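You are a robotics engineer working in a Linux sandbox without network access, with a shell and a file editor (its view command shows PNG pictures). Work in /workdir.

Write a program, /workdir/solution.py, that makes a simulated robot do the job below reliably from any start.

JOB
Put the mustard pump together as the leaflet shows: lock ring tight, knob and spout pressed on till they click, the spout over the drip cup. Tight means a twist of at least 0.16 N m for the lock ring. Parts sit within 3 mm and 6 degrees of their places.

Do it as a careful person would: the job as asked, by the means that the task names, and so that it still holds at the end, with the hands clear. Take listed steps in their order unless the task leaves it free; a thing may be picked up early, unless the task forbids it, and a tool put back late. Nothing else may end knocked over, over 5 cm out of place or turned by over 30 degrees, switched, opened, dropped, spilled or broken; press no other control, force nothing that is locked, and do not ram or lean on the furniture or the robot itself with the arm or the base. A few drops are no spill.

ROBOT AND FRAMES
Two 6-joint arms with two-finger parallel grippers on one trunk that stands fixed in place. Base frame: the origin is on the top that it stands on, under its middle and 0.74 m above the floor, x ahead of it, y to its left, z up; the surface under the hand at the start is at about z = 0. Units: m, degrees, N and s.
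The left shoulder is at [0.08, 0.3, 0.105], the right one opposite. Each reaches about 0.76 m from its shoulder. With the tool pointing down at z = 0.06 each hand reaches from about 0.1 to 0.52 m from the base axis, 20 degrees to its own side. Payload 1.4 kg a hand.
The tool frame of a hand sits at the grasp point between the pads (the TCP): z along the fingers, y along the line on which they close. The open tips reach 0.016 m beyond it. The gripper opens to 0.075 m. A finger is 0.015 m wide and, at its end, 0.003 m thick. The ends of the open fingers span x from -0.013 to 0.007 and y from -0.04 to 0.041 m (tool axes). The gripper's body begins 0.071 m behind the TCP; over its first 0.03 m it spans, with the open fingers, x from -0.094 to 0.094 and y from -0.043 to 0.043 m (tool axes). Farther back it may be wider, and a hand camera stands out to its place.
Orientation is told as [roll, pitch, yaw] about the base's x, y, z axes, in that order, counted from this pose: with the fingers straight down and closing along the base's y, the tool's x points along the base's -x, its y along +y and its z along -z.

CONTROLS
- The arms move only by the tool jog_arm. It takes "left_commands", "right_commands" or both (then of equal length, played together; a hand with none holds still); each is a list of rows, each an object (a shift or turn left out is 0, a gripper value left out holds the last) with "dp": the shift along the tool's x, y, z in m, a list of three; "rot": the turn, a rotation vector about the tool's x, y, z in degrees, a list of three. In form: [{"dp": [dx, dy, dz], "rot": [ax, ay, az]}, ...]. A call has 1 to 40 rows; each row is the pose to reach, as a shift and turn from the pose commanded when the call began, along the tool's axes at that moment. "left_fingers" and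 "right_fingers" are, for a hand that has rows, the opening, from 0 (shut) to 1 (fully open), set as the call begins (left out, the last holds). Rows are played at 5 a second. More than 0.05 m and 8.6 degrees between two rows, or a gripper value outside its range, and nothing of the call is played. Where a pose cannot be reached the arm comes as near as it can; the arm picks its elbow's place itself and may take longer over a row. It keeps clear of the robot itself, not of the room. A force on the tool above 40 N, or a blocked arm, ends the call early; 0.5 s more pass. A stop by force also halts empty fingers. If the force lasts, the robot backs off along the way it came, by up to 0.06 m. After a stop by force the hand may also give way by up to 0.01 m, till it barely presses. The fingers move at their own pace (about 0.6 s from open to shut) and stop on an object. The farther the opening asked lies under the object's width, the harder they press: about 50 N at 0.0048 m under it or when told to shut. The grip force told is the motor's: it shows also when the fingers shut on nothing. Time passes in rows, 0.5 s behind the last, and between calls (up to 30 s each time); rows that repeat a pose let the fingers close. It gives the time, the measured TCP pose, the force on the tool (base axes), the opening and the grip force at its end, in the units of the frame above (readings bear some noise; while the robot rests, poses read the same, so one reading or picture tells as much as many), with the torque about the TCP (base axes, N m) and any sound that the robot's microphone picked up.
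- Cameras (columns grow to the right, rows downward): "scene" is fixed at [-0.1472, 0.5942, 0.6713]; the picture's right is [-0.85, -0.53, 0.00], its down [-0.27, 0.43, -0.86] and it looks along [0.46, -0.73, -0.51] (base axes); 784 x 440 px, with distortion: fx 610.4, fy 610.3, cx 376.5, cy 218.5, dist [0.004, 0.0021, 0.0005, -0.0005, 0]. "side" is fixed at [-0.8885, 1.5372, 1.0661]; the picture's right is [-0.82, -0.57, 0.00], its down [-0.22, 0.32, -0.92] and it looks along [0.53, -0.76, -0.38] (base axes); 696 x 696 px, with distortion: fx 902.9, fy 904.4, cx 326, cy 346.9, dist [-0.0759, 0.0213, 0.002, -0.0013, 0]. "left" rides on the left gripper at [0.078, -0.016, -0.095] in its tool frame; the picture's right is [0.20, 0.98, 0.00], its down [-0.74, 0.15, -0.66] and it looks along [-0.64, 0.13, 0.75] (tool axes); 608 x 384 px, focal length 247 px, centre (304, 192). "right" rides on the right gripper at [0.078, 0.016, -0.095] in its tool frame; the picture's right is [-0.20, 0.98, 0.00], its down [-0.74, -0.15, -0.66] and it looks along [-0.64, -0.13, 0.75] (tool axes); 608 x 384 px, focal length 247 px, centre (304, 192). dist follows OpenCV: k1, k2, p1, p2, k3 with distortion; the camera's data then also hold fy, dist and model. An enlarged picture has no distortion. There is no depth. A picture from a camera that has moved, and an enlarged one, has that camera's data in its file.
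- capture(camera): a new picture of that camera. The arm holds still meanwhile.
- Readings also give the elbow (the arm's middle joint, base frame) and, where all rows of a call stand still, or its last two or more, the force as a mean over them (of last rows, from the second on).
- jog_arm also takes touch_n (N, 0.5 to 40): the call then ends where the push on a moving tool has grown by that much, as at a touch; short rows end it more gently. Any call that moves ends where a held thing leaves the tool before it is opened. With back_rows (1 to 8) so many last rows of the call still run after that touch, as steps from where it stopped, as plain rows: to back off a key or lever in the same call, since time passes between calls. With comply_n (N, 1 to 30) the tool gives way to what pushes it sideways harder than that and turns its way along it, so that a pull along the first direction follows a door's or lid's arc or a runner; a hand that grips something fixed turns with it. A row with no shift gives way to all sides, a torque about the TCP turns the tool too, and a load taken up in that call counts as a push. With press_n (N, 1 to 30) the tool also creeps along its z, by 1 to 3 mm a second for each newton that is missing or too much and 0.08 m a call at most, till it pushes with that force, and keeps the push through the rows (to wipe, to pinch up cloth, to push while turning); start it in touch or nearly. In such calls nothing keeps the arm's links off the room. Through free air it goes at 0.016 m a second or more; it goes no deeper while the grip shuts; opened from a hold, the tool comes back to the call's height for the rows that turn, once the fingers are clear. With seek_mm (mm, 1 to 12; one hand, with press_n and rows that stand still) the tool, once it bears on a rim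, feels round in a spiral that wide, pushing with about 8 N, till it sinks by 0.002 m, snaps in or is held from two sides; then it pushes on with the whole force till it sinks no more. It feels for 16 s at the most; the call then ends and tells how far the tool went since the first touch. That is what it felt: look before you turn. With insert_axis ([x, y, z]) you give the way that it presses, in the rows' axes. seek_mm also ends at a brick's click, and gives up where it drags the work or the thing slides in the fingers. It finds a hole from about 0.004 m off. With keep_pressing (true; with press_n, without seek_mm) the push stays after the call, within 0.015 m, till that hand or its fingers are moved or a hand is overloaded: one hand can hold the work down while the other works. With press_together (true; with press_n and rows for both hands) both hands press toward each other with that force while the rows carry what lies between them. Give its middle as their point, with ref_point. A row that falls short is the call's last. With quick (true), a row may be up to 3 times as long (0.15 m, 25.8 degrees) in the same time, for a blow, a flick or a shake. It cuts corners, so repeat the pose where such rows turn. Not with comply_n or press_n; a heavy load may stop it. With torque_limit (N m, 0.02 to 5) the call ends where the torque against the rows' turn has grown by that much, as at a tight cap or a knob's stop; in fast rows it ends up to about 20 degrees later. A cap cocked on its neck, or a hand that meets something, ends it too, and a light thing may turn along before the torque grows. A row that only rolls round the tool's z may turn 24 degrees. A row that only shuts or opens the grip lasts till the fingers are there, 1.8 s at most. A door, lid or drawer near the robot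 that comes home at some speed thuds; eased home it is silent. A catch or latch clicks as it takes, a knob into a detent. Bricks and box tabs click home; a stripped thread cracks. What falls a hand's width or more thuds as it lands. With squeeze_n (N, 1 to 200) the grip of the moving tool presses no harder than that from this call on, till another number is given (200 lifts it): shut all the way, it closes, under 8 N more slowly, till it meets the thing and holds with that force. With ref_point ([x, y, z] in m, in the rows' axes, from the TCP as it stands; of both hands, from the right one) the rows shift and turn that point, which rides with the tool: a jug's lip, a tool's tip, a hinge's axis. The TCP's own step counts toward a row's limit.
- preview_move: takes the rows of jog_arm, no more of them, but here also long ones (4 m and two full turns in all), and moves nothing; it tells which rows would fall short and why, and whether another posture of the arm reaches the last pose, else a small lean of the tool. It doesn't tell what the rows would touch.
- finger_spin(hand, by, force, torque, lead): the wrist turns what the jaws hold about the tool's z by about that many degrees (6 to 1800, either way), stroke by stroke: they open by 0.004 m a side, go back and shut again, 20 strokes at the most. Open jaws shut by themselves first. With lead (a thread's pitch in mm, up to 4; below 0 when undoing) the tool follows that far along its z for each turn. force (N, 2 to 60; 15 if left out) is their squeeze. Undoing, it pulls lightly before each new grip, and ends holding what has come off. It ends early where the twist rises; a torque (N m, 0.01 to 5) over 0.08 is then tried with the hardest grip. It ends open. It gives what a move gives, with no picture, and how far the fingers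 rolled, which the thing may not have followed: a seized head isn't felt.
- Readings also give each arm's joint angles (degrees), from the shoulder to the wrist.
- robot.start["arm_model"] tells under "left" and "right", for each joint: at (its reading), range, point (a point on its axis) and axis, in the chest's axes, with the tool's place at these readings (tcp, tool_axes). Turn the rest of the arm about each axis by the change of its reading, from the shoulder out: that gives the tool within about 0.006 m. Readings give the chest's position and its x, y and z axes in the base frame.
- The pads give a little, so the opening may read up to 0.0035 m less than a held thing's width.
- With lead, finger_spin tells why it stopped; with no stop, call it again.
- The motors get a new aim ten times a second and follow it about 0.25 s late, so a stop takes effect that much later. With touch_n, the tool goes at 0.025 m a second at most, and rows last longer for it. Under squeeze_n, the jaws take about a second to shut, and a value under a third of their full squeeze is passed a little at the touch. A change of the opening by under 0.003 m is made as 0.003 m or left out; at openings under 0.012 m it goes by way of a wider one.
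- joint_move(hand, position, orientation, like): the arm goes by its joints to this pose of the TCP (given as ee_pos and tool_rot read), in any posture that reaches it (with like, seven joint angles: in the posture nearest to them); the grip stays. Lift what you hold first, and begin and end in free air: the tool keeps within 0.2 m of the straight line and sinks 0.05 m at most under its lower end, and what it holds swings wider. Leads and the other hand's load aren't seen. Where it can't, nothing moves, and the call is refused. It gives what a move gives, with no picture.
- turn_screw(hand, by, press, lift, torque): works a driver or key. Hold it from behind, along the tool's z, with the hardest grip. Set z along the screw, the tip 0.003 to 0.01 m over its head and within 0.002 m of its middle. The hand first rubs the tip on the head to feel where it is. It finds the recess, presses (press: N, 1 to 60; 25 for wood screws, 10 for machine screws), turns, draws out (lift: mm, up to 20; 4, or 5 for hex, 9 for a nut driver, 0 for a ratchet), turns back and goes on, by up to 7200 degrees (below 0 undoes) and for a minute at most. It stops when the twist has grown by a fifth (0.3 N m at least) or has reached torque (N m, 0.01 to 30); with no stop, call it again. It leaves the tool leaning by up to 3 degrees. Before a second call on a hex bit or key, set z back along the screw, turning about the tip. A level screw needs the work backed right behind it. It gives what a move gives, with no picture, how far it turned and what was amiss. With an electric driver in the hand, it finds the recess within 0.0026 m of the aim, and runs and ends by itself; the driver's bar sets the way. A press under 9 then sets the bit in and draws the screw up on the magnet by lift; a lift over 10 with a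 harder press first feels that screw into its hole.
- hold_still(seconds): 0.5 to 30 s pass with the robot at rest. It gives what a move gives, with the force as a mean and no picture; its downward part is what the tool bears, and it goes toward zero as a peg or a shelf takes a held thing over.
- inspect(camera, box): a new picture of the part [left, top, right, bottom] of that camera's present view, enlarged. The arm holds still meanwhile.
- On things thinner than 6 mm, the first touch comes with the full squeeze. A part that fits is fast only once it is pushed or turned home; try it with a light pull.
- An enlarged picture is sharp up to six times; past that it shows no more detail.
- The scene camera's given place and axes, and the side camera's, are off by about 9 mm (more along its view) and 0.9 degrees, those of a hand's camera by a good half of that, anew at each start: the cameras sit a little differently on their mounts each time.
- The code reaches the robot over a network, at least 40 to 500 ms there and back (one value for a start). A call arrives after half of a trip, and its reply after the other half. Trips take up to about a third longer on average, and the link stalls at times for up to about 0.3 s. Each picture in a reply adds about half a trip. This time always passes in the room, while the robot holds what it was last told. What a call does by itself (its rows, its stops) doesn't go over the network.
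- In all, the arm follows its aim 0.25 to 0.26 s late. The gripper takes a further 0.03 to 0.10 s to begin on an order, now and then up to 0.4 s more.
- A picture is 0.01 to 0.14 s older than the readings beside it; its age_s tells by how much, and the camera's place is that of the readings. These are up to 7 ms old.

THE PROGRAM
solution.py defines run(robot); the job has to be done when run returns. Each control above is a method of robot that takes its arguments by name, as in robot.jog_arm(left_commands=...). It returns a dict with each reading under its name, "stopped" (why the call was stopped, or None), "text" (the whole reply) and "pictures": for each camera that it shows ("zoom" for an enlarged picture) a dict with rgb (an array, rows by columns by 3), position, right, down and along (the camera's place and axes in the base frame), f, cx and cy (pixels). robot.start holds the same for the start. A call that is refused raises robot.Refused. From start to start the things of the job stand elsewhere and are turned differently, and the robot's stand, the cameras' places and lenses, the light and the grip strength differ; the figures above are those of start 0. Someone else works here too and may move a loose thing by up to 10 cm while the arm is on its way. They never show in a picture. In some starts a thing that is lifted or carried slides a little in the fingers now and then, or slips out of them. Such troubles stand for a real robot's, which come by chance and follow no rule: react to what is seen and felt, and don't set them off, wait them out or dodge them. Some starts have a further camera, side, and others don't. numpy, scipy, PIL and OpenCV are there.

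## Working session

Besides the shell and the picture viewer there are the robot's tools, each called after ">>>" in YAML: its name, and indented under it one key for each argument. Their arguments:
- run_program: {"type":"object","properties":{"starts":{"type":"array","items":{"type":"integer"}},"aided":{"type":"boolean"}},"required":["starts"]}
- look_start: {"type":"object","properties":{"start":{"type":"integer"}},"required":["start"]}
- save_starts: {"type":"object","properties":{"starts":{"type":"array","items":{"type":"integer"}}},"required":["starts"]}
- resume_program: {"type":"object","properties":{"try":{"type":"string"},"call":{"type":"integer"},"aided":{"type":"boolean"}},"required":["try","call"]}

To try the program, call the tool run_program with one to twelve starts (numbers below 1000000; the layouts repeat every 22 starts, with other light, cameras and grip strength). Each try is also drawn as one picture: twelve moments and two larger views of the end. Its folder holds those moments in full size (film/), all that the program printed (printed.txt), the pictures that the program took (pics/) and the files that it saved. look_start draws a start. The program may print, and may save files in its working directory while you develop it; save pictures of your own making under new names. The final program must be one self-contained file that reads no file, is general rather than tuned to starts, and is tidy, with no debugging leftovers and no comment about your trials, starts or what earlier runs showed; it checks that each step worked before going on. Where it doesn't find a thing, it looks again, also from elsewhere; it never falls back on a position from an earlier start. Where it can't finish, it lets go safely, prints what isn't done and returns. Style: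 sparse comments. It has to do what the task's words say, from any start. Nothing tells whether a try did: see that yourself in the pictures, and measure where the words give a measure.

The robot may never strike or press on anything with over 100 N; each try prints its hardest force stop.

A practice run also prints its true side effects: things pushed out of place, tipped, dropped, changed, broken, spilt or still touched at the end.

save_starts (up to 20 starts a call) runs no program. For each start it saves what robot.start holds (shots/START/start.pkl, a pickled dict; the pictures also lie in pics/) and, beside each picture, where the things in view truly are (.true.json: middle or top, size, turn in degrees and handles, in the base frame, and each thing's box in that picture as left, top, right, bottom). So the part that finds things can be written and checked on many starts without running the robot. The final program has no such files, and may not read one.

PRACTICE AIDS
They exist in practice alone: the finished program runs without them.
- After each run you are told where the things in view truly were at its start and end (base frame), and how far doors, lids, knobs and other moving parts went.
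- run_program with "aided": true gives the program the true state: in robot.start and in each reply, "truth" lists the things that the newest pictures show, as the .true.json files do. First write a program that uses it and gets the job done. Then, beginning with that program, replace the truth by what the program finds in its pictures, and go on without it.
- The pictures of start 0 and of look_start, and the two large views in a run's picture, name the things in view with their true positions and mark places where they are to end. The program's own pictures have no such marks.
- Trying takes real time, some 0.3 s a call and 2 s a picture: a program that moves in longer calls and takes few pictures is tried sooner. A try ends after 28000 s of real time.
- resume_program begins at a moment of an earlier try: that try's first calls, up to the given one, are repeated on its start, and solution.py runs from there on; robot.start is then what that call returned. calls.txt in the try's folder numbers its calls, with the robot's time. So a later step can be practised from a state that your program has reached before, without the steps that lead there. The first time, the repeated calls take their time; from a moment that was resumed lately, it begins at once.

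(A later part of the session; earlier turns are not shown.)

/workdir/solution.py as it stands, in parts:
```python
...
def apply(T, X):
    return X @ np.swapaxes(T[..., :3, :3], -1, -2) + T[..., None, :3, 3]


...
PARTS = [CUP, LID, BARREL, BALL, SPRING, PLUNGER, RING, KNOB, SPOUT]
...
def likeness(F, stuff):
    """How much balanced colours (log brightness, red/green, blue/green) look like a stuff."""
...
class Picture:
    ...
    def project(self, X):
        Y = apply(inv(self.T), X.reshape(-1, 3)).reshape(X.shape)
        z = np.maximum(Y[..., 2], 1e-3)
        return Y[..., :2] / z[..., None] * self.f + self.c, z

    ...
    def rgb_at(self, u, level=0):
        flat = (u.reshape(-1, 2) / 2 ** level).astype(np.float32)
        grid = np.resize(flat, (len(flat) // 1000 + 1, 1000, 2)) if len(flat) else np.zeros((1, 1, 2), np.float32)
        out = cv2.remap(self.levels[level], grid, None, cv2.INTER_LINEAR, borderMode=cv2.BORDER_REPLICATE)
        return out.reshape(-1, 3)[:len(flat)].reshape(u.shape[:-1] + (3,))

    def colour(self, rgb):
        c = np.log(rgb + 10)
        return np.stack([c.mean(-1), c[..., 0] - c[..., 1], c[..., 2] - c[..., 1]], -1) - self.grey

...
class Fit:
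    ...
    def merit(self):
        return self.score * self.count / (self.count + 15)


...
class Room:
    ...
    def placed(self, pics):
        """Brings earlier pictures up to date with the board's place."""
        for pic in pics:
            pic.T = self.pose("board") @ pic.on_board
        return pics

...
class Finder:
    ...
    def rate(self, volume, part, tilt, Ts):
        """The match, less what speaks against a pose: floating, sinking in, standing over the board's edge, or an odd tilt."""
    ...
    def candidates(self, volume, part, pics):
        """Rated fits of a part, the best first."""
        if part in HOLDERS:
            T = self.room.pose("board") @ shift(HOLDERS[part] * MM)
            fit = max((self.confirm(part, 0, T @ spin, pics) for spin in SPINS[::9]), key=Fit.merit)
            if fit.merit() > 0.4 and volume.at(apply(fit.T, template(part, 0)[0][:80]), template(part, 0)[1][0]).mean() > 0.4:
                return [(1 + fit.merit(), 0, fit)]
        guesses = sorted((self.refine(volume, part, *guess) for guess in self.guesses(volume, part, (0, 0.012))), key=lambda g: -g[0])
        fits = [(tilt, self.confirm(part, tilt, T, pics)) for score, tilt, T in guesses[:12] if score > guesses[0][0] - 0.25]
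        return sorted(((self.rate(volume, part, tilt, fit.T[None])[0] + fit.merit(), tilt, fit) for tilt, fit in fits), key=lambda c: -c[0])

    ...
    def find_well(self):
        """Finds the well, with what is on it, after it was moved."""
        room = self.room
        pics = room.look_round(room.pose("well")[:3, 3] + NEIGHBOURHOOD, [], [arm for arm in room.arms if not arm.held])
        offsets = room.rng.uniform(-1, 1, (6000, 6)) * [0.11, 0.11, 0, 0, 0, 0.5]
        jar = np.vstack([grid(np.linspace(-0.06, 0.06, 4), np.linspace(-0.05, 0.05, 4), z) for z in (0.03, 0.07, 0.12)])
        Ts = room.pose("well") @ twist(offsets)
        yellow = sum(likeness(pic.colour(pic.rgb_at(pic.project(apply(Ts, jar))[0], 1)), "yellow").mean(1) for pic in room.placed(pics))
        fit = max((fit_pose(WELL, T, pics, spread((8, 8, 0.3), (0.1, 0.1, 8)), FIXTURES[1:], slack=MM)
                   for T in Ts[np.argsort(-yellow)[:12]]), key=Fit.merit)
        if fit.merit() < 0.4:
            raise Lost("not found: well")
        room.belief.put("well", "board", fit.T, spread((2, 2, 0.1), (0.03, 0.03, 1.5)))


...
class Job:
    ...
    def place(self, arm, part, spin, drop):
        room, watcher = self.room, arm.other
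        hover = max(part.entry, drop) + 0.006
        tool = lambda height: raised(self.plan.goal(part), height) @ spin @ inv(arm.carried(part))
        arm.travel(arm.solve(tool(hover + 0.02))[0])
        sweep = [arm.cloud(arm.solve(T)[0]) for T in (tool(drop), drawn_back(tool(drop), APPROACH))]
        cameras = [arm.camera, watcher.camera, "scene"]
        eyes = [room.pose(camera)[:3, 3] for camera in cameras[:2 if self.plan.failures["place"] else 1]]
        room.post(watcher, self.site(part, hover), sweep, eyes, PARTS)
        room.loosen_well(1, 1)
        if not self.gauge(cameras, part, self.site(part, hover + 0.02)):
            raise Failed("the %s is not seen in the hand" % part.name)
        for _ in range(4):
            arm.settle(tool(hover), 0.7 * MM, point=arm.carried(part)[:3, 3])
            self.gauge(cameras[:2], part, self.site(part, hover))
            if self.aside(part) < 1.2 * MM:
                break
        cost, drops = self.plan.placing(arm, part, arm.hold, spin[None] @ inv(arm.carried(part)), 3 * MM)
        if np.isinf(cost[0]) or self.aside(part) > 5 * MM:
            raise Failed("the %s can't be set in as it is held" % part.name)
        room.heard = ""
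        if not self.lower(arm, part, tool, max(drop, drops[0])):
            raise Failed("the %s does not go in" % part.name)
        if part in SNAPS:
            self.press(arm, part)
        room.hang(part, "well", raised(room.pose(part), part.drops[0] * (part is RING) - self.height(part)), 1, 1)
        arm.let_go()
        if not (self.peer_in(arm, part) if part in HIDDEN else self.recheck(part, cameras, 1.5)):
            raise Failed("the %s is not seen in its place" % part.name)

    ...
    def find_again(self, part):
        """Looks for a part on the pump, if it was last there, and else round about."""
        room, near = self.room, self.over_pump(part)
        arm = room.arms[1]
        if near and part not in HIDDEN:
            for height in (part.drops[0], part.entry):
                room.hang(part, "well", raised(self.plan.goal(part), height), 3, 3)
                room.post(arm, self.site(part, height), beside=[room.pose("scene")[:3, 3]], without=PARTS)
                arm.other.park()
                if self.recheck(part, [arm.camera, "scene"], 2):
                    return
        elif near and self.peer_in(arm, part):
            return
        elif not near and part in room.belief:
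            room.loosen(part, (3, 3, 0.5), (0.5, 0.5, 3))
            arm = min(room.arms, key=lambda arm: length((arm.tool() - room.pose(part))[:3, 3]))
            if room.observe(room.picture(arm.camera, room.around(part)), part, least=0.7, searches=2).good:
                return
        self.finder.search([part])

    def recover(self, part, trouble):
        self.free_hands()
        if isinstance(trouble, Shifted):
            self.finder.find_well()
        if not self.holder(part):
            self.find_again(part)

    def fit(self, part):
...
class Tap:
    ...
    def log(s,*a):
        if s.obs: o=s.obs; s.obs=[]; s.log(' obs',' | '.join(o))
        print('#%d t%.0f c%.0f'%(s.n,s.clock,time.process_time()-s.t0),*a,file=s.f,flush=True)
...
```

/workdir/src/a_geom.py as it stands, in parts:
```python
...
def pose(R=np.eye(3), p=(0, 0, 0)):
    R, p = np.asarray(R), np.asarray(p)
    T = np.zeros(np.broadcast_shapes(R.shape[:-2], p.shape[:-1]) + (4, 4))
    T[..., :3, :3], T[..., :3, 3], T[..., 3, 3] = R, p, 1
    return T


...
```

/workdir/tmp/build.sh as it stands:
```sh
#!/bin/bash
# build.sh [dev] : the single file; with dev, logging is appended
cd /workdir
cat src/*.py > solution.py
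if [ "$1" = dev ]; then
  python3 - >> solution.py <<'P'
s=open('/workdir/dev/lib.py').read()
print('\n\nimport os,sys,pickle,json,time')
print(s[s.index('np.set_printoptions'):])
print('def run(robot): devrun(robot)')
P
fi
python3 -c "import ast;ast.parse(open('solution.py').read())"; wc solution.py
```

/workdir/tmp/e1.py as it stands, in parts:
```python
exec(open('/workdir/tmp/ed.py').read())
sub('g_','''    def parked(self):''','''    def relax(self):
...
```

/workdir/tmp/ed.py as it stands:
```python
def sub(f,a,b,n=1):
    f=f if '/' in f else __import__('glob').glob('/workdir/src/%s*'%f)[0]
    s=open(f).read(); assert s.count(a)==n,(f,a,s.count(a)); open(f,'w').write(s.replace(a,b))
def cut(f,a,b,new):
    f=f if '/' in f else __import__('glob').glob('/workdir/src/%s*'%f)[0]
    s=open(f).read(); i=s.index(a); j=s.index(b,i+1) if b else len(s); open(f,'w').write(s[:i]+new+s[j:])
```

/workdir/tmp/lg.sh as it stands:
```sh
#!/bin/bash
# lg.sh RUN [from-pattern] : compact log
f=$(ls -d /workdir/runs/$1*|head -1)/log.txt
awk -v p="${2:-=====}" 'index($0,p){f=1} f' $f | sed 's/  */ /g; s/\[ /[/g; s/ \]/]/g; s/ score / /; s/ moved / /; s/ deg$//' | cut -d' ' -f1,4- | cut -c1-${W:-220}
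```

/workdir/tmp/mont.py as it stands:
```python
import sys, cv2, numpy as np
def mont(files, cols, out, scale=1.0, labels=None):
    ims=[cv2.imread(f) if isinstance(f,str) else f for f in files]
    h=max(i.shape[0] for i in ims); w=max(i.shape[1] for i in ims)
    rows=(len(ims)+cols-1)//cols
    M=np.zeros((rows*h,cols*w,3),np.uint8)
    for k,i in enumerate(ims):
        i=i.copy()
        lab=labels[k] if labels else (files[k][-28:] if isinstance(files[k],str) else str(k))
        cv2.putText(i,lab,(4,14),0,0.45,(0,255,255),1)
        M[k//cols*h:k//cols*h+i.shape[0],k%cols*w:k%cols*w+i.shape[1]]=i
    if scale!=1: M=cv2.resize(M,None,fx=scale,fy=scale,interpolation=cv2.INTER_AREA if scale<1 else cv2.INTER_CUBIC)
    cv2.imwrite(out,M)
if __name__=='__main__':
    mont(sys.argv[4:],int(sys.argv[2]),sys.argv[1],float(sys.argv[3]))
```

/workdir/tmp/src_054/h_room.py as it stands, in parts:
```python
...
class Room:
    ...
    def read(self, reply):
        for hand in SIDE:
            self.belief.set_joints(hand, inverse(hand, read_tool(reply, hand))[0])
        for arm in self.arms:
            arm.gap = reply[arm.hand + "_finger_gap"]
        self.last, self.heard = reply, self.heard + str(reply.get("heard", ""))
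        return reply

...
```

```bash
cd /workdir && W=190 tmp/lg.sh 056_start219 | awk '{n=substr($1,2)+0} n>=450&&n<=540'
```

```text
#450 glide l z 75.1 [0.56 -0.42 -3.88] F [3.5, -1.0, 0.4] T [0.03, 0.02, -0.02]
#451 obs l:spout 0.76/164 2.0
#451 SAVED s_held451
#451 ONWARD place 4.9
#452 travel l [51 23 106 -49 54 5] [-1.73 -0.13 -2.81]
#453 travel r [-17 -30 93 82 57 23] [-1.44 -0.64 0.39]
#459 obs l:lid 0.28!/36 0.7 | l:unger 0.62/23 3.6 | r:well 0.68/56 0.6 | r:lid 0.70/161 1.6 | s:well 0.78/36 1.1 | s:lid 0.74/70 0.9 | l:spout 0.72/165 0.5 | r:spout 0.80/134 3.7 | s:spout 0
#459 settle l [0.43 0.01 2.42] off [-0. -0.2 -0. -0.3 0.2 -0.2]
#462 obs l:lid 0.58/22 3.6 | l:unger 0.49!/19 1.3 | r:well 0.63/67 0.2 | r:lid 0.72/139 0.5 | r:unger 0.84!/11 0.1 | l:spout 0.60/134 0.1 | WIDEN | r:spout 0.83/133 3.6
#462 settle l [0.01 -0.26 -0.17] off [-0.1 -0.1 -0.1 -0.3 0.1 -0.2]
#464 obs l:lid 0.87/23 0.9 | l:unger 0.44!/15 0.3 | r:well 0.60/68 0.3 | r:lid 0.79/130 0.1 | r:unger 0.78!/16 0.1 | l:spout 0.51/113 0.2 | r:spout 0.80/131 1.1
#464 lower aside 0.3 h 18.5 end 0.0
#465 glide l z 199.2 [-0.36 -0.21 11.18] F [-1.6, 0.2, 1.2] T [0.05, 0.05, 0.0]
#467 glide l z 178.4 [-1.92 0.68 28.08] F [-2.7, 1.9, 2.3] T [0.0, -0.03, 0.09]
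#468 lowered True aside 2.5 h 4.8
#473 STOPPED stopped in row 4 (left hand): the arm was blocked; the commanded pose is now the measured 
#475 STOPPED stopped in row 6 (left hand): the arm was blocked; the commanded pose is now the measured 
#477 STOPPED stopped in row 7 (left hand): the arm was blocked; the commanded pose is now the measured 
#479 STOPPED stopped in row 7 (left hand): the arm was blocked; the commanded pose is now the measured 
#481 STOPPED stopped in row 8 (left hand): the arm was blocked; the commanded pose is now the measured 
#483 STOPPED stopped in row 8 (left hand): the arm was blocked; the commanded pose is now the measured 
#485 STOPPED stopped in row 21 (left hand): the arm was blocked; the commanded pose is now the measured
#487 glide l z 195.3 [1.12 -0.58 2.92] F [0.7, -1.7, -0.2] T [-0.03, 0.0, 0.05]
#489 grip l 23.7 0.0
#490 glide l z 188.0 [-0.09 -0.16 -4.03] F [0.3, -1.1, -1.5] T [0.0, 0.06, -0.04]
#493 obs l:well 0.98!/7 1.3 | l:lid 0.56/23 6.2 | l:unger 0.90!/15 0.9 | r:well 0.61/77 1.7 | r:lid 0.84/119 0.6 | r:unger 0.79/31 0.1 | s:well 0.81/35 0.2 | s:lid 0.78/134 0.1 | s:unger 0.7
#493 SITS False aside 2.6 h 0.4
#493 GRASP spout right 0 tilt 25 [331.9 -210.5 152.4] yaw 2.0 lean 2.4
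#494 travel r [24 -8 83 81 99 18] [1.35 -0.36 -0.99]
#499 obs r:well 0.91/27 4.1 | r:board 0.74/171 3.8 | r:well 0.71/27 0.6 | s:well 0.73/204 0.2 | s:lid 0.73/141 0.1 | s:unger 0.66/27 0.1 | r:spout 0.91/138 1.8 | s:spout 0.85/163 1.3
#499 settle r [-1.29 -0.07 -2.45] off [0. 0.1 -0.5 0. -0.2 -0.1]
#501 obs r:spout 0.85/140 0.8
#501 settle r [-0.05 -0.77 -0.3] off [0.1 0.1 -0.5 -0. -0.2 0.]
#503 obs r:spout 0.81/137 0.4
#503 grip r 12.0 58.9
#504 glide r z 252.4 [-0.93 -0.43 -0.39] F [-0.5, -0.1, -1.1] T [0.01, 0.02, -0.01]
#505 obs r:spout 0.84/118 1.0
#505 SAVED s_held505
#505 ONWARD place 2.3
#506 travel r [21 -3 79 81 98 15] [-0.92 0.28 -0.4]
#507 travel l [34 25 88 16 22 72] [0.29 1.99 -3.41]
#513 obs r:well 0.95!/15 4.1 | r:lid 0.76/154 1.4 | l:well 0.60/145 2.9 | l:lid 0.67/161 0.6 | l:unger 0.72/32 0.6 | s:well 0.86/45 0.5 | s:lid 0.74/190 0.1 | s:unger 0.78/28 0.2 | r:spout 0
#513 settle r [-0.45 -0.27 0.13] off [0.1 -0. -0.6 -0.2 -0.2 -0.]
#515 obs r:well 0.89/25 2.8 | r:lid 0.65/154 2.2 | l:well 0.59/167 0.6 | l:lid 0.62/150 0.2 | l:unger 0.78/32 0.3 | r:spout 0.80/118 0.1 | l:spout 0.72/155 0.8
#515 lower aside 1.0 h 20.1 end 0.0
#516 glide r z 213.2 [0.47 -0.2 -0.27] F [0.8, 0.7, -0.2] T [-0.01, 0.0, 0.02]
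#517 glide r z 202.2 [-0.33 0.12 5.29] F [-0.4, 0.1, 3.3] T [-0.02, 0.0, -0.01]
#517 lowered True aside 0.7 h 0.9
#522 SOUND heard snap
#523 glide r z 203.8 [0.68 -0.17 2.62] F [-0.1, 0.8, 0.0] T [-0.01, -0.1, 0.02]
#525 grip r 23.7 0.1
#526 glide r z 252.3 [1.29 0.11 0.85] F [-2.4, -1.1, -4.3] T [0.06, -0.03, 0.03]
#529 obs r:well 0.80/28 4.7 | r:lid 0.72/140 2.7 | r:unger 0.63!/17 0.2 | l:well 0.61/177 1.6 | l:lid 0.76/131 0.7 | l:unger 0.72/32 0.6 | s:well 0.88/46 0.4 | s:lid 0.82/151 0.3 | s:unger 0
#529 SITS True aside 0.5 h -0.0
#529 DONE spout [-41.3 1.0 138.8] yaw 0.5 lean 0.4 None
#529 SAVED s_spout
#533 grip r 31.8 0.0
#534 REACH arm can: row 5 (row 5: joint 4 at its end (1 is at the shoulder); short by 0.007 m and 0.0 degrees)
#535 travel l [-40 15 65 60 90 0] [1.51 -0.47 -6.22]
#539 travel r [-40 15 65 60 90 0] [0.84 -0.38 2.3]
#539 END []
```

```bash
cd /workdir && cat > tmp/q4.py <<'E'
import glob,re,collections
C=collections.Counter()
for f in sorted(glob.glob('runs/04[679]*/log.txt')+glob.glob('runs/05[036]*/log.txt')):
    L=open(f).read().split('\n'); part=None
    for i,l in enumerate(L):
        if '=====' in l: part=l.split('===== ')[1]
        if ' lower aside' in l:
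            o=next(x for x in L[i::-1] if ' obs ' in x)
            m=re.findall(r'([lr]):\s?'+re.escape(part[-5:].strip())+r' (\S+)/(\d+)',o)
            good={h for h,s,n in m if '!' not in s}
            res=next(x for x in L[i:] if ' lowered' in x)
            steps=sum(' glide' in x for x in L[i:L.index(res,i)])
            C[part,len(good),'True' in res]+=1
            if len(good)<2 or 'True' not in res: print(f[5:17],part,m,res.split(' ',3)[3],steps)
print(sorted(C.items()))
E
python3 tmp/q4.py; cd runs/056_start203; ls o06[0-4]* o12[4-8]*; python3 ../../tmp/mont.py ../../tmp/m.jpg 3 0.8 o06[0-4]_[lr]* o12[4-8]_[lr]* o14[2-5]_l*
```

```text
047_start122 drip cup [('r', '0.78', '139'), ('l', '0.30!', '43')]  lowered True aside 0.3 h -0.2 2
047_start122 barrel [('l', '0.64', '104'), ('r', '0.64', '158')]  lowered False aside 2.0 h 50.9 12
047_start122 spout [('l', '0.87', '169')]  lowered True aside 3.2 h 1.7 2
049_start140 ball [('r', '1.00', '38'), ('l', '0.99!', '11')]  lowered True aside 0.4 h 124.6 1
049_start141 spout [('l', '0.76', '143')]  lowered True aside 1.4 h 3.0 2
049_start142 ball [('r', '1.00', '39')]  lowered True aside 0.2 h 123.3 1
049_start142 spout [('l', '0.67', '145')]  lowered True aside 1.3 h 5.1 2
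050_start156 ball [('r', '0.92', '38'), ('l', '1.00!', '18')]  lowered True aside 0.9 h 125.0 1
050_start157 ball [('r', '0.99', '34')]  lowered True aside 0.8 h 122.6 1
050_start171 barrel [('r', '0.58', '107'), ('l', '0.42!', '159')]  lowered False aside 12.5 h 15.2 11
050_start171 barrel [('r', '0.43!', '103'), ('l', '0.77', '138')]  lowered True aside 1.4 h 32.3 7
050_start171 knob [('r', '0.70', '80'), ('l', '0.21!', '57')]  lowered True aside 0.9 h 1.9 2
050_start175 barrel [('r', '0.42!', '92'), ('l', '0.71', '168')]  lowered True aside 0.6 h 9.7 8
050_start175 ball [('r', '0.91', '37')]  lowered True aside 1.1 h 124.1 1
050_start177 ball [('r', '0.98', '40'), ('l', '0.02!', '52')]  lowered True aside 0.8 h 123.0 1
050_start180 spout [('l', '0.76', '146')]  lowered True aside 2.4 h 1.0 2
053_start27/ drip cup [('r', '0.47', '152'), ('l', '0.40!', '13')]  lowered False aside 10.5 h 3.8 3
053_start27/ spout [('l', '0.75', '149')]  lowered True aside 2.2 h 1.8 2
053_start28/ ball [('r', '0.97', '37')]  lowered True aside 0.5 h 123.2 1
053_start29/ ball [('r', '0.99', '37')]  lowered True aside 1.1 h 124.2 1
056_start201 ball [('r', '0.99', '34'), ('l', '0.97!', '18')]  lowered True aside 1.0 h 124.2 1
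056_start203 drip cup [('r', '0.44!', '153'), ('l', '0.18!', '34')]  lowered False aside 2.2 h 3.7 4
056_start203 drip cup [('r', '0.52', '156')]  lowered False aside 10.2 h 7.5 3
056_start203 ball [('r', '0.99', '39')]  lowered True aside 0.9 h 124.2 1
056_start208 ball [('r', '0.99', '32')]  lowered True aside 0.5 h 124.9 1
056_start208 spout [('l', '0.74', '149')]  lowered True aside 2.7 h 2.8 2
056_start211 ball [('r', '0.99', '36')]  lowered True aside 0.7 h 125.3 1
056_start211 lock ring [('r', '0.25!', '72'), ('l', '0.91', '108')]  lowered True aside 0.9 h 9.4 5
056_start213 ball [('r', '0.88', '37'), ('l', '0.99!', '7')]  lowered True aside 1.0 h 124.9 1
056_start213 spout [('l', '0.72', '162')]  lowered True aside 1.4 h 2.4 2
056_start216 spout [('l', '0.74', '149')]  lowered True aside 2.7 h 1.7 2
056_start219 ball [('r', '0.99', '33'), ('l', '0.99!', '17')]  lowered True aside 0.7 h 123.7 1
[(('ball', 1, True), 14), (('ball', 2, True), 9), (('barrel', 1, False), 1), (('barrel', 1, True), 2), (('barrel', 2, False), 1), (('barrel', 2, True), 21), (('drip cup', 0, False), 1), (('drip cup', 1, False), 2), (('drip cup', 1, True), 1), (('drip cup', 2, True), 22), (('knob', 1, True), 1), (('knob', 2, True), 22), (('lid', 2, True), 23), (('lock ring', 1, True), 1), (('lock ring', 2, True), 21), (('plunger', 2, True), 22), (('spout', 1, True), 8), (('spout', 2, True), 16), (('spring', 2, True), 22)]
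o060_l_dripcup.jpg
o060_r_dripcup.jpg
o060_s_dripcup.jpg
o064_l_dripcup.jpg
o064_r_dripcup.jpg
o124_r_dripcup.jpg
o124_s_dripcup.jpg
o128_r_dripcup.jpg
```

View /workdir/tmp/m.jpg

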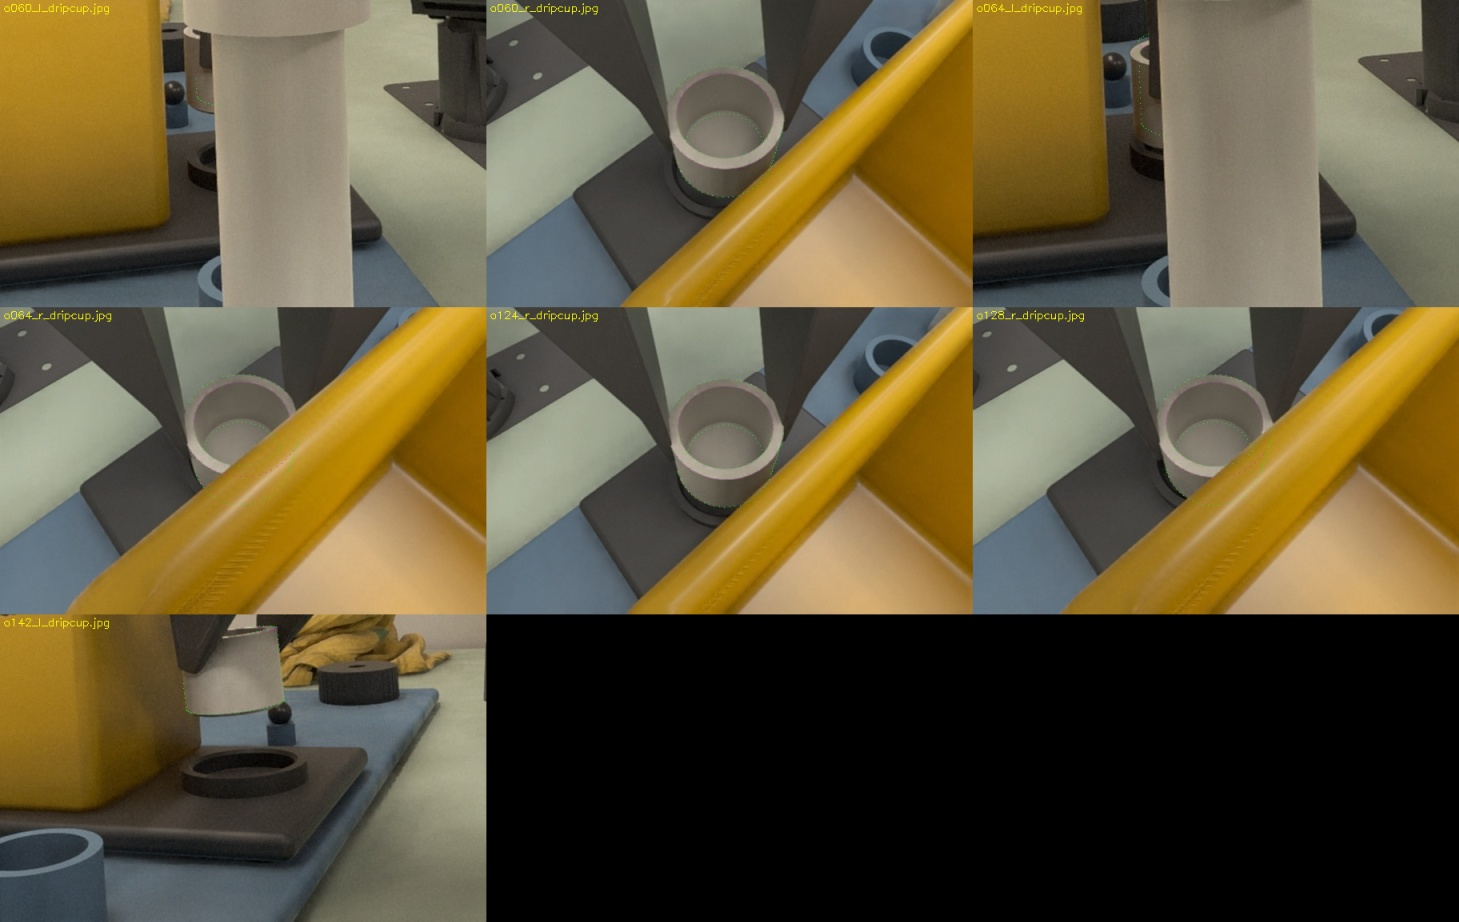

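```bash
cd /workdir && W=330 tmp/lg.sh 056_start208 | awk '{n=substr($1,2)+0} n>=488&&n<=516' | cut -c1-330; cd runs/056_start208; ls pics | awk -F_ '{n=$1+0} n>=488&&n<=500' | grep png
```

```text
#488 travel r [-40 15 65 60 90 0] [0.21 0.18 0.1]
#494 obs l:lid 0.73/127 4.4 | l:unger 0.87/34 0.7 | s:well 0.50/148 0.4 | s:lid 0.73/147 0.4 | l:spout 0.76/149 0.2 | s:spout 0.86/140 0.5
#494 settle l [0.15 -1.02 -4.79] off [-0.2 0.2 -0.1 -0.1 -0.7 -0.5] dq [0. 0.3 0.1 -0.3 -0.1 -0.] q [54. 21. 91. -1. 45. -18.] [0.8, -2.1, 0.1]
#499 obs l:lid 0.73/114 1.3 | l:unger 0.80/30 0.1 | l:spout 0.74/136 0.2
#499 settle l [-0.61 -0.09 -1.25] off [-0.2 -0.1 -0.3 -0.1 -0.7 -0.5]
#501 obs l:lid 0.74/110 0.5 | l:unger 0.79/30 0.1 | l:spout 0.74/149 0.2
#501 lower aside 0.9 h 17.5 end 0.0
#502 glide l z 192.0 [-0.97 -1.39 6.45] F [0.1, -0.3, -0.2] T [0.01, -0.03, 0.0]
#504 glide l z 181.0 [-1.38 -1.98 6.73] F [0.9, -1.0, 0.2] T [0.06, 0.03, -0.01]
#504 lowered True aside 2.7 h 2.8
#510 SOUND heard snap
#511 glide l z 180.2 [-0.24 -1.61 7.11] F [0.7, -0.4, -1.7] T [-0.33, 0.27, 0.02]
#513 grip l 23.7 0.0
#514 glide l z 199.1 [-3.28 -0.69 0.97] F [0.4, -1.0, 0.3] T [-0.01, -0.02, 0.04]
500_zoom.png
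```

```bash
cd /workdir && W=330 tmp/lg.sh 056_start208 | awk '{n=substr($1,2)+0} n>=466&&n<=489' | cut -c1-200;  for r in 056_start213 056_start216 050_start180 049_start141 049_start142; do W=100 tmp/lg.sh $r | grep -A4 "ONWARD place" | tail -5; done
```

```text
#466 glide r z 75.3 [-0.38 -0.66 -3.35] F [1.3, -1.5, -0.8] T [-0.06, 0.05, 0.01]
#467 obs r:spout 0.72/180 1.0
#467 SAVED s_held467
#467 ONWARD hand_over 8.2
#468 travel l [-40 15 65 60 90 0] [-0.82 -1.04 -2.22]
#470 travel r [44 -3 130 -43 48 -42] [-0.47 -1.01 -1.65]
#472 obs r:spout 0.72/180 0.3 | s:spout 0.64/122 7.3
#472 GRASP spout left 1 tilt 82 [265.8 60.6 215.9] yaw 69.8 lean 122.1
#473 travel l [-4 -28 154 -7 17 96] [-0.98 -1.08 2.67]
#476 obs l:spout 0.67/172 5.2 | s:spout 0.71/146 1.0
#476 settle l [1.61 0.44 -0.32] off [-0.3 0.9 -0.5 0.1 -0.4 -0.8]
#479 obs l:spout 0.69/161 0.8
#479 settle l [0.32 -0.04 2.17] off [-0.4 0.9 -0.5 0.1 -0.6 -0.8]
#481 obs l:spout 0.65/149 0.8
#481 grip l 11.7 56.4
#483 grip r 23.7 0.1
#484 glide r z 233.6 [0.36 1.15 -0.27] F [0.8, 1.0, -0.4] T [0.0, 0.02, 0.01]
#485 obs l:spout 0.75/150 1.1
#485 ONWARD place 4.2
#486 travel r [-40 15 65 60 90 0] [-0.1 0.9 1.48]
#487 travel l [54 20 86 5 46 -18] [2.26 1.03 -2.84]
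#488 travel r [-40 15 65 60 90 0] [0.21 0.18 0.1]
#444 ONWARD place 4.3
#445 travel r [-40 15 65 60 90 0] [-0.61 2.73 -1.16]
#446 travel l [50 22 98 -34 29 -1] [-1.9 1.16 0.73]
#447 travel r [-40 15 66 60 90 0] [0.4 0.41 0.3]
#453 obs l:lid 0.84/35 4.3 | l:unger 0.89/29 1.0 | s:well 0.84/44 0.8 | s:lid 0.68/132 0.3 | l:spout
#515 ONWARD place 3.9
#516 travel r [-40 15 65 60 90 0] [0.43 -1.15 4.85]
#517 travel l [54 23 75 23 49 -17] [-0.9 1.66 1.41]
#518 travel r [-40 14 65 59 90 0] [-0. 0.2 0.]
#524 obs l:lid 0.66/130 5.7 | l:unger 0.90/36 1.1 | s:well 0.93/46 0.5 | s:lid 0.52/109 0.7 | l:spou
#533 ONWARD place 3.8
#535 travel l [56 19 82 20 60 -10] [1.01 2.99 -3.48]
#536 travel r [-40 16 64 61 91 0] [-0.11 -0.2 0.1]
#542 obs l:lid 0.62/147 5.3 | l:unger 0.85/36 0.3 | s:well 0.87/35 0.6 | s:lid 0.76/86 0.2 | l:spout
#542 settle l [-0.44 -0.93 -1.33] off [0. -0.5 -0.3 -0.2 0.4 -0.5]
#570 ONWARD place 3.8
#571 travel r [-40 15 65 60 90 0] [2.02 1.91 2.13]
#572 travel l [55 22 78 23 56 -18] [-2.98 3.26 2.17]
#573 travel r [-40 15 65 60 90 0] [-0. 0. -0.1]
#579 obs l:lid 0.67/135 6.7 | l:unger 0.94/36 0.7 | s:well 0.66/89 0.8 | s:lid 0.77/103 0.4 | s:unge
#522 ONWARD place 4.6
#523 travel r [-40 15 65 60 90 0] [1.13 0.15 2.07]
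#525 travel l [50 25 95 -30 30 -2] [-0.5 -0.42 -2.45]
#526 travel r [-40 15 65 60 90 0] [0.6 0.46 0.1]
#532 obs l:lid 0.30!/40 14.5 | l:unger 0.62/25 1.7 | s:well 0.54/155 0.7 | s:lid 0.61/157 0.4 | l:sp
```

```bash
cd /workdir && python3 - <<'E'
exec(open('/workdir/tmp/ed.py').read())
sub('k_','sweep, eyes, PARTS)','sweep, eyes, self.seated + [part])')
sub('k_','beside=[room.pose("scene")[:3, 3]], without=PARTS)','beside=[room.pose("scene")[:3, 3]], without=self.seated + [part])')
E
tmp/build.sh; sed -n 1,94p src/a_geom.py; cat src/c_arm.py src/f_belief.py; awk 'length>135{print FILENAME":"FNR": "length}' src/*.py; python3 -m pyflakes solution.py 2>&1 | head; python3 - <<'E'
import re,ast
s=open('/workdir/solution.py').read(); t=ast.parse(s)
names=set()
for n in ast.walk(t):
    if isinstance(n,(ast.FunctionDef,ast.ClassDef)): names.add(n.name)
    if isinstance(n,ast.Name) and isinstance(n.ctx,ast.Store): names.add(n.id)
    if isinstance(n,ast.Attribute) and isinstance(n.ctx,ast.Store): names.add(n.attr)
    if isinstance(n,ast.alias): names.add((n.asname or n.name))
    if isinstance(n,ast.arg): names.add(n.arg)
print([n for n in names if len(re.findall(r'\b'+re.escape(n)+r'\b',s))<2])
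print(re.findall(r'#.*',s))
E
```

```text
  2317  15218 119788 solution.py
"""Puts the mustard pump together: cup, lid, barrel, ball, spring, plunger, lock ring, knob, spout.

The cameras and the arms' joints are calibrated on the drying board and the well. The parts are
found by colour and fitted by their outlines. Grips and paths are planned against a model of the room.
"""
from collections import Counter
from contextlib import suppress
from functools import cache

import cv2
import numpy as np
from scipy.ndimage import gaussian_filter, gaussian_filter1d, maximum_filter
from scipy.spatial import ConvexHull
from scipy.spatial.distance import cdist
from scipy.spatial.transform import Rotation

MM = 1e-3
DEG = np.pi / 180
EX, EY, EZ = np.eye(3)


class Failed(Exception):
    """A step did not work."""


class Stopped(Failed):
    """The robot ended a move early."""


class Shifted(Failed):
    """The well is not where it was."""


class Lost(Failed):
    """A part can't be found."""


class NoWay(Failed):
    """An arm has no free way; nothing has moved."""


# ---------------------------------------------------------------- poses

def unit(v):
    return v / (np.linalg.norm(v, axis=-1, keepdims=True) + 1e-12)


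def length(v):
    return np.linalg.norm(v, axis=-1)


def pose(R=np.eye(3), p=(0, 0, 0)):
    R, p = np.asarray(R), np.asarray(p)
    T = np.zeros(np.broadcast_shapes(R.shape[:-2], p.shape[:-1]) + (4, 4))
    T[..., :3, :3], T[..., :3, 3], T[..., 3, 3] = R, p, 1
    return T


def shift(p):
    return pose(p=p)


def turn(axis, angle):
    K = np.cross(np.eye(3), np.asarray(axis, float))
    a = np.asarray(angle, float)[..., None, None]
    return pose(np.eye(3) + np.sin(a) * K + (1 - np.cos(a)) * K @ K)


def inv(T):
    R = np.swapaxes(T[..., :3, :3], -1, -2)
    return pose(R, -(R @ T[..., :3, 3:])[..., 0])


def apply(T, X):
    return X @ np.swapaxes(T[..., :3, :3], -1, -2) + T[..., None, :3, 3]


def twist(v):
    v = np.array(v, float)
    return pose(Rotation.from_rotvec(v[..., 3:].reshape(-1, 3)).as_matrix().reshape(v.shape[:-1] + (3, 3)), v[..., :3])


def untwist(T):
    rotation = Rotation.from_matrix(T[..., :3, :3].reshape(-1, 3, 3)).as_rotvec()
    return np.concatenate([T[..., :3, 3], rotation.reshape(T.shape[:-2] + (3,))], -1)


def raised(T, height):
    return shift(np.multiply.outer(height, EZ)) @ T


def drawn_back(T, distance):
    return T @ shift(-np.multiply.outer(distance, EZ))



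# ---------------------------------------------------------------- the arms

SIDE = {"left": 1, "right": -1}
DOWN = pose(np.diag([-1.0, 1, -1]))
UPPER_ARM, FOREARM, ELBOW_KINK = 0.264, np.hypot(0.245, 0.06), np.arctan2(0.06, 0.245)
WRIST = np.array([-0.044, 0, -0.1662])
LIMITS = np.array([[-148, -88, 2, -88, 2, -118], [173, 118, 175, 88, 178, 118]]) * DEG


def links(hand, q):
    """The frames at the shoulder, the elbow, the two wrist joints and the tool."""
    s, q = SIDE[hand], np.moveaxis(q, -1, 0)
    shoulder = shift([0.06, 0.3 * s, 0.105]) @ turn(EZ, -s * q[0]) @ shift([0.02, 0, 0]) @ turn(EY, q[1])
    elbow = shoulder @ shift([0, 0, UPPER_ARM]) @ turn(EY, q[2] - np.pi / 2)
    pitch = elbow @ shift([0.245, 0, 0.06]) @ turn(EY, q[3] - np.pi / 2)
    yaw = pitch @ shift([0, 0, -0.074]) @ turn(EX, s * (q[4] - np.pi / 2))
    return shoulder, elbow, pitch, yaw, yaw @ turn(EZ, s * q[5]) @ DOWN @ shift(-WRIST)


def forward(hand, q):
    return links(hand, q)[-1]


def inverse(hand, T):
    """Joint angles for tool poses, and how much reach is left."""
    s = SIDE[hand]
    x, y, z = (T[..., :3, k] for k in range(3))
    W = T[..., :3, :3] @ WRIST + T[..., :3, 3] - [0.06, 0.3 * s, 0.105]
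    az = np.arctan2(W[..., 1], W[..., 0])
    c, n = np.cos(az), np.sin(az)
    tilt = np.arctan2(z[..., 0] * c + z[..., 1] * n, -z[..., 2])
    axis = np.stack([c * np.cos(tilt), n * np.cos(tilt), np.sin(tilt)], -1)
    r = np.hypot(W[..., 0], W[..., 1]) - 0.02 - 0.074 * np.sin(tilt)
    h = W[..., 2] + 0.074 * np.cos(tilt)
    d = np.hypot(r, h)
    q1 = np.arctan2(r, h) - np.arccos(np.clip((UPPER_ARM ** 2 + d * d - FOREARM ** 2) / (2 * UPPER_ARM * d), -1, 1))
    q2 = np.arccos(np.clip((d * d - UPPER_ARM ** 2 - FOREARM ** 2) / (2 * UPPER_ARM * FOREARM), -1, 1)) + ELBOW_KINK
    q4 = np.pi / 2 + s * np.arcsin(np.clip(z[..., 1] * c - z[..., 0] * n, -1, 1))
    q5 = s * np.arctan2(-(y * axis).sum(-1), -(x * axis).sum(-1))
    return np.stack([-s * az, q1, q2, np.pi - tilt - q1 - q2, q4, q5], -1), UPPER_ARM + FOREARM - d


def jacobian(hand, q, point=np.zeros(3)):
    """How a point of the tool and the tool's axes move with each joint, in base axes."""
    T = forward(hand, q + np.vstack([np.zeros(6), np.eye(6) * 1e-5]))
    X = T[:, :3, :3] @ point + T[:, :3, 3]
    w = Rotation.from_matrix(T[1:, :3, :3] @ T[0, :3, :3].T).as_rotvec()
    return np.hstack([X[1:] - X[0], w]).T / 1e-5


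# ---------------------------------------------------------------- what is known

JOINT_OFFSETS = np.array([0.7, 0.9, 1.2, 2.2, 2.2, 2.2]) * DEG
JOINT_PLAY = np.array([0.12, 0.2, 0.2, 0.35, 0.35, 0.5]) * DEG
JOINT_FLEX = np.array([0.05, 0.3, 0.3, 0.3, 0.2, 0.1]) * DEG


class Belief:
    """A joint Gaussian estimate of frames that hang on one another: hands, cameras and things."""

    def __init__(self):
        self.frames, self.slots, self.q = {}, {}, {}
        self.x, self.P = np.zeros(0), np.zeros((0, 0))

    def __contains__(self, name):
        return name in self.frames

    def renew(self, key, cov, keep=0.0):
        if key not in self.slots:
            self.slots[key] = slice(len(self.x), len(self.x) + 6)
            self.x, self.P = np.pad(self.x, (0, 6)), np.pad(self.P, (0, 6))
        i = self.slots[key]
        self.x[i] *= keep
        self.P[i] *= keep
        self.P[:, i] *= keep
        self.P[i, i] += cov

    def put(self, name, parent, T, cov):
        """Hangs a frame, whose pose in the room is T, on a parent."""
        self.frames[name] = parent, inv(self.pose(parent)) @ T
        self.renew(name, cov)

    def set_joints(self, hand, q):
        if hand not in self.q:
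            self.renew(hand, np.diag(JOINT_OFFSETS ** 2))
        change = np.abs(q - self.q.get(hand, np.inf)).max()
        if change > 0.3 * DEG:
            for kind, size, keep in (("play", JOINT_PLAY, 0.85 * np.exp(-change / (25 * DEG))),
                                     ("flex", JOINT_FLEX, np.exp(-change / (90 * DEG)))):
                self.renew((hand, kind), np.diag(size ** 2) * (1 - keep ** 2), keep)
        self.q[hand] = q

    def joint_error(self, hand, x=None):
        x = self.x if x is None else x
        return sum(x[..., self.slots[key]] for key in (hand, (hand, "play"), (hand, "flex")))

    def pose(self, name, x=None):
        x = self.x if x is None else x
        if name is None:
            return np.eye(4)
        if name in SIDE:
            return forward(name, self.q[name] + self.joint_error(name, x))
        parent, base = self.frames[name]
        return self.pose(parent, x) @ base @ twist(x[..., self.slots[name]])

    def relation(self, a, b):
        """The pose of b in a's frame, and how it changes with the state."""
        X = self.x + np.eye(len(self.x) + 1, len(self.x), -1) * 1e-6
        T = inv(self.pose(a, X)) @ self.pose(b, X)
        return T[0], untwist(inv(T[0]) @ T[1:]).T / 1e-6

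    def doubt(self, a, b):
        A = self.relation(a, b)[1]
        return A @ self.P @ A.T + 1e-12 * np.eye(6)

    def widen(self, a, b, factor):
        """Makes the doubt about b as seen from a so many times as large."""
        PA = self.P @ self.relation(a, b)[1].T
        self.P += (factor ** 2 - 1) * PA @ np.linalg.solve(self.doubt(a, b), PA.T)

    def absorb(self, camera, name, T, info):
        """Takes in that a thing was fitted at T in a camera's frame."""
        x0 = self.x.copy()
        for _ in range(3):
            now, A = self.relation(camera, name)
            PA = self.P @ A.T
            S = A @ PA + 1e-12 * np.eye(6)
            self.x = x0 + PA @ np.linalg.solve(S, untwist(inv(now) @ T) + A @ (self.x - x0))
        self.P -= PA @ np.linalg.solve(np.eye(6) + info @ S, info) @ PA.T
        self.P = (self.P + self.P.T) / 2
src/i_find.py:184: 140
src/i_find.py:281: 136
python3.13: No module named pyflakes
['__contains__', 'run']
['# ---------------------------------------------------------------- poses', '# ---------------------------------------------------------------- shapes', '# ---------------------------------------------------------------- the things', '# ---------------------------------------------------------------- the arms', '# ---------------------------------------------------------------- pictures', '# ---------------------------------------------------------------- what is known', '# ---------------------------------------------------------------- moving', '# ---------------------------------------------------------------- the room', '# ---------------------------------------------------------------- finding the parts', '# ---------------------------------------------------------------- choosing grips', '# ----------------------------------------------------------------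 the job', '# ------------------------------------------------------------ measuring', '# ------------------------------------------------------------ taking and leaving', '# the tips have caught its stand', '# ------------------------------------------------------------ fitting', '# ------------------------------------------------------------ troubles']
```

```bash
cd /workdir && python3 - <<'E'
exec(open('/workdir/tmp/ed.py').read())
sub('i_','''        return sorted(((self.rate(volume, part, tilt, fit.T[None])[0] + fit.merit(), tilt, fit) for tilt, fit in fits), key=lambda c: -c[0])''',
'''        rated = [(self.rate(volume, part, tilt, fit.T[None])[0] + fit.merit(), tilt, fit) for tilt, fit in fits]
        return sorted(rated, key=lambda c: -c[0])''')
sub('i_','''        yellow = sum(likeness(pic.colour(pic.rgb_at(pic.project(apply(Ts, jar))[0], 1)), "yellow").mean(1) for pic in room.placed(pics))''',
'''        yellow = sum(likeness(pic.colour(pic.rgb_at(pic.project(apply(Ts, jar))[0], 1)), "yellow").mean(1)
                     for pic in room.placed(pics))''')
sub('k_','''    def recover(self, part, trouble):
''','''    def recover(self, part, trouble):
        print("Trying the %s again: %s" % (part.name, trouble))
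''')
E
tmp/build.sh; cp solution.py tmp/good_057.py
```

```text
  2320  15229 119895 solution.py
```

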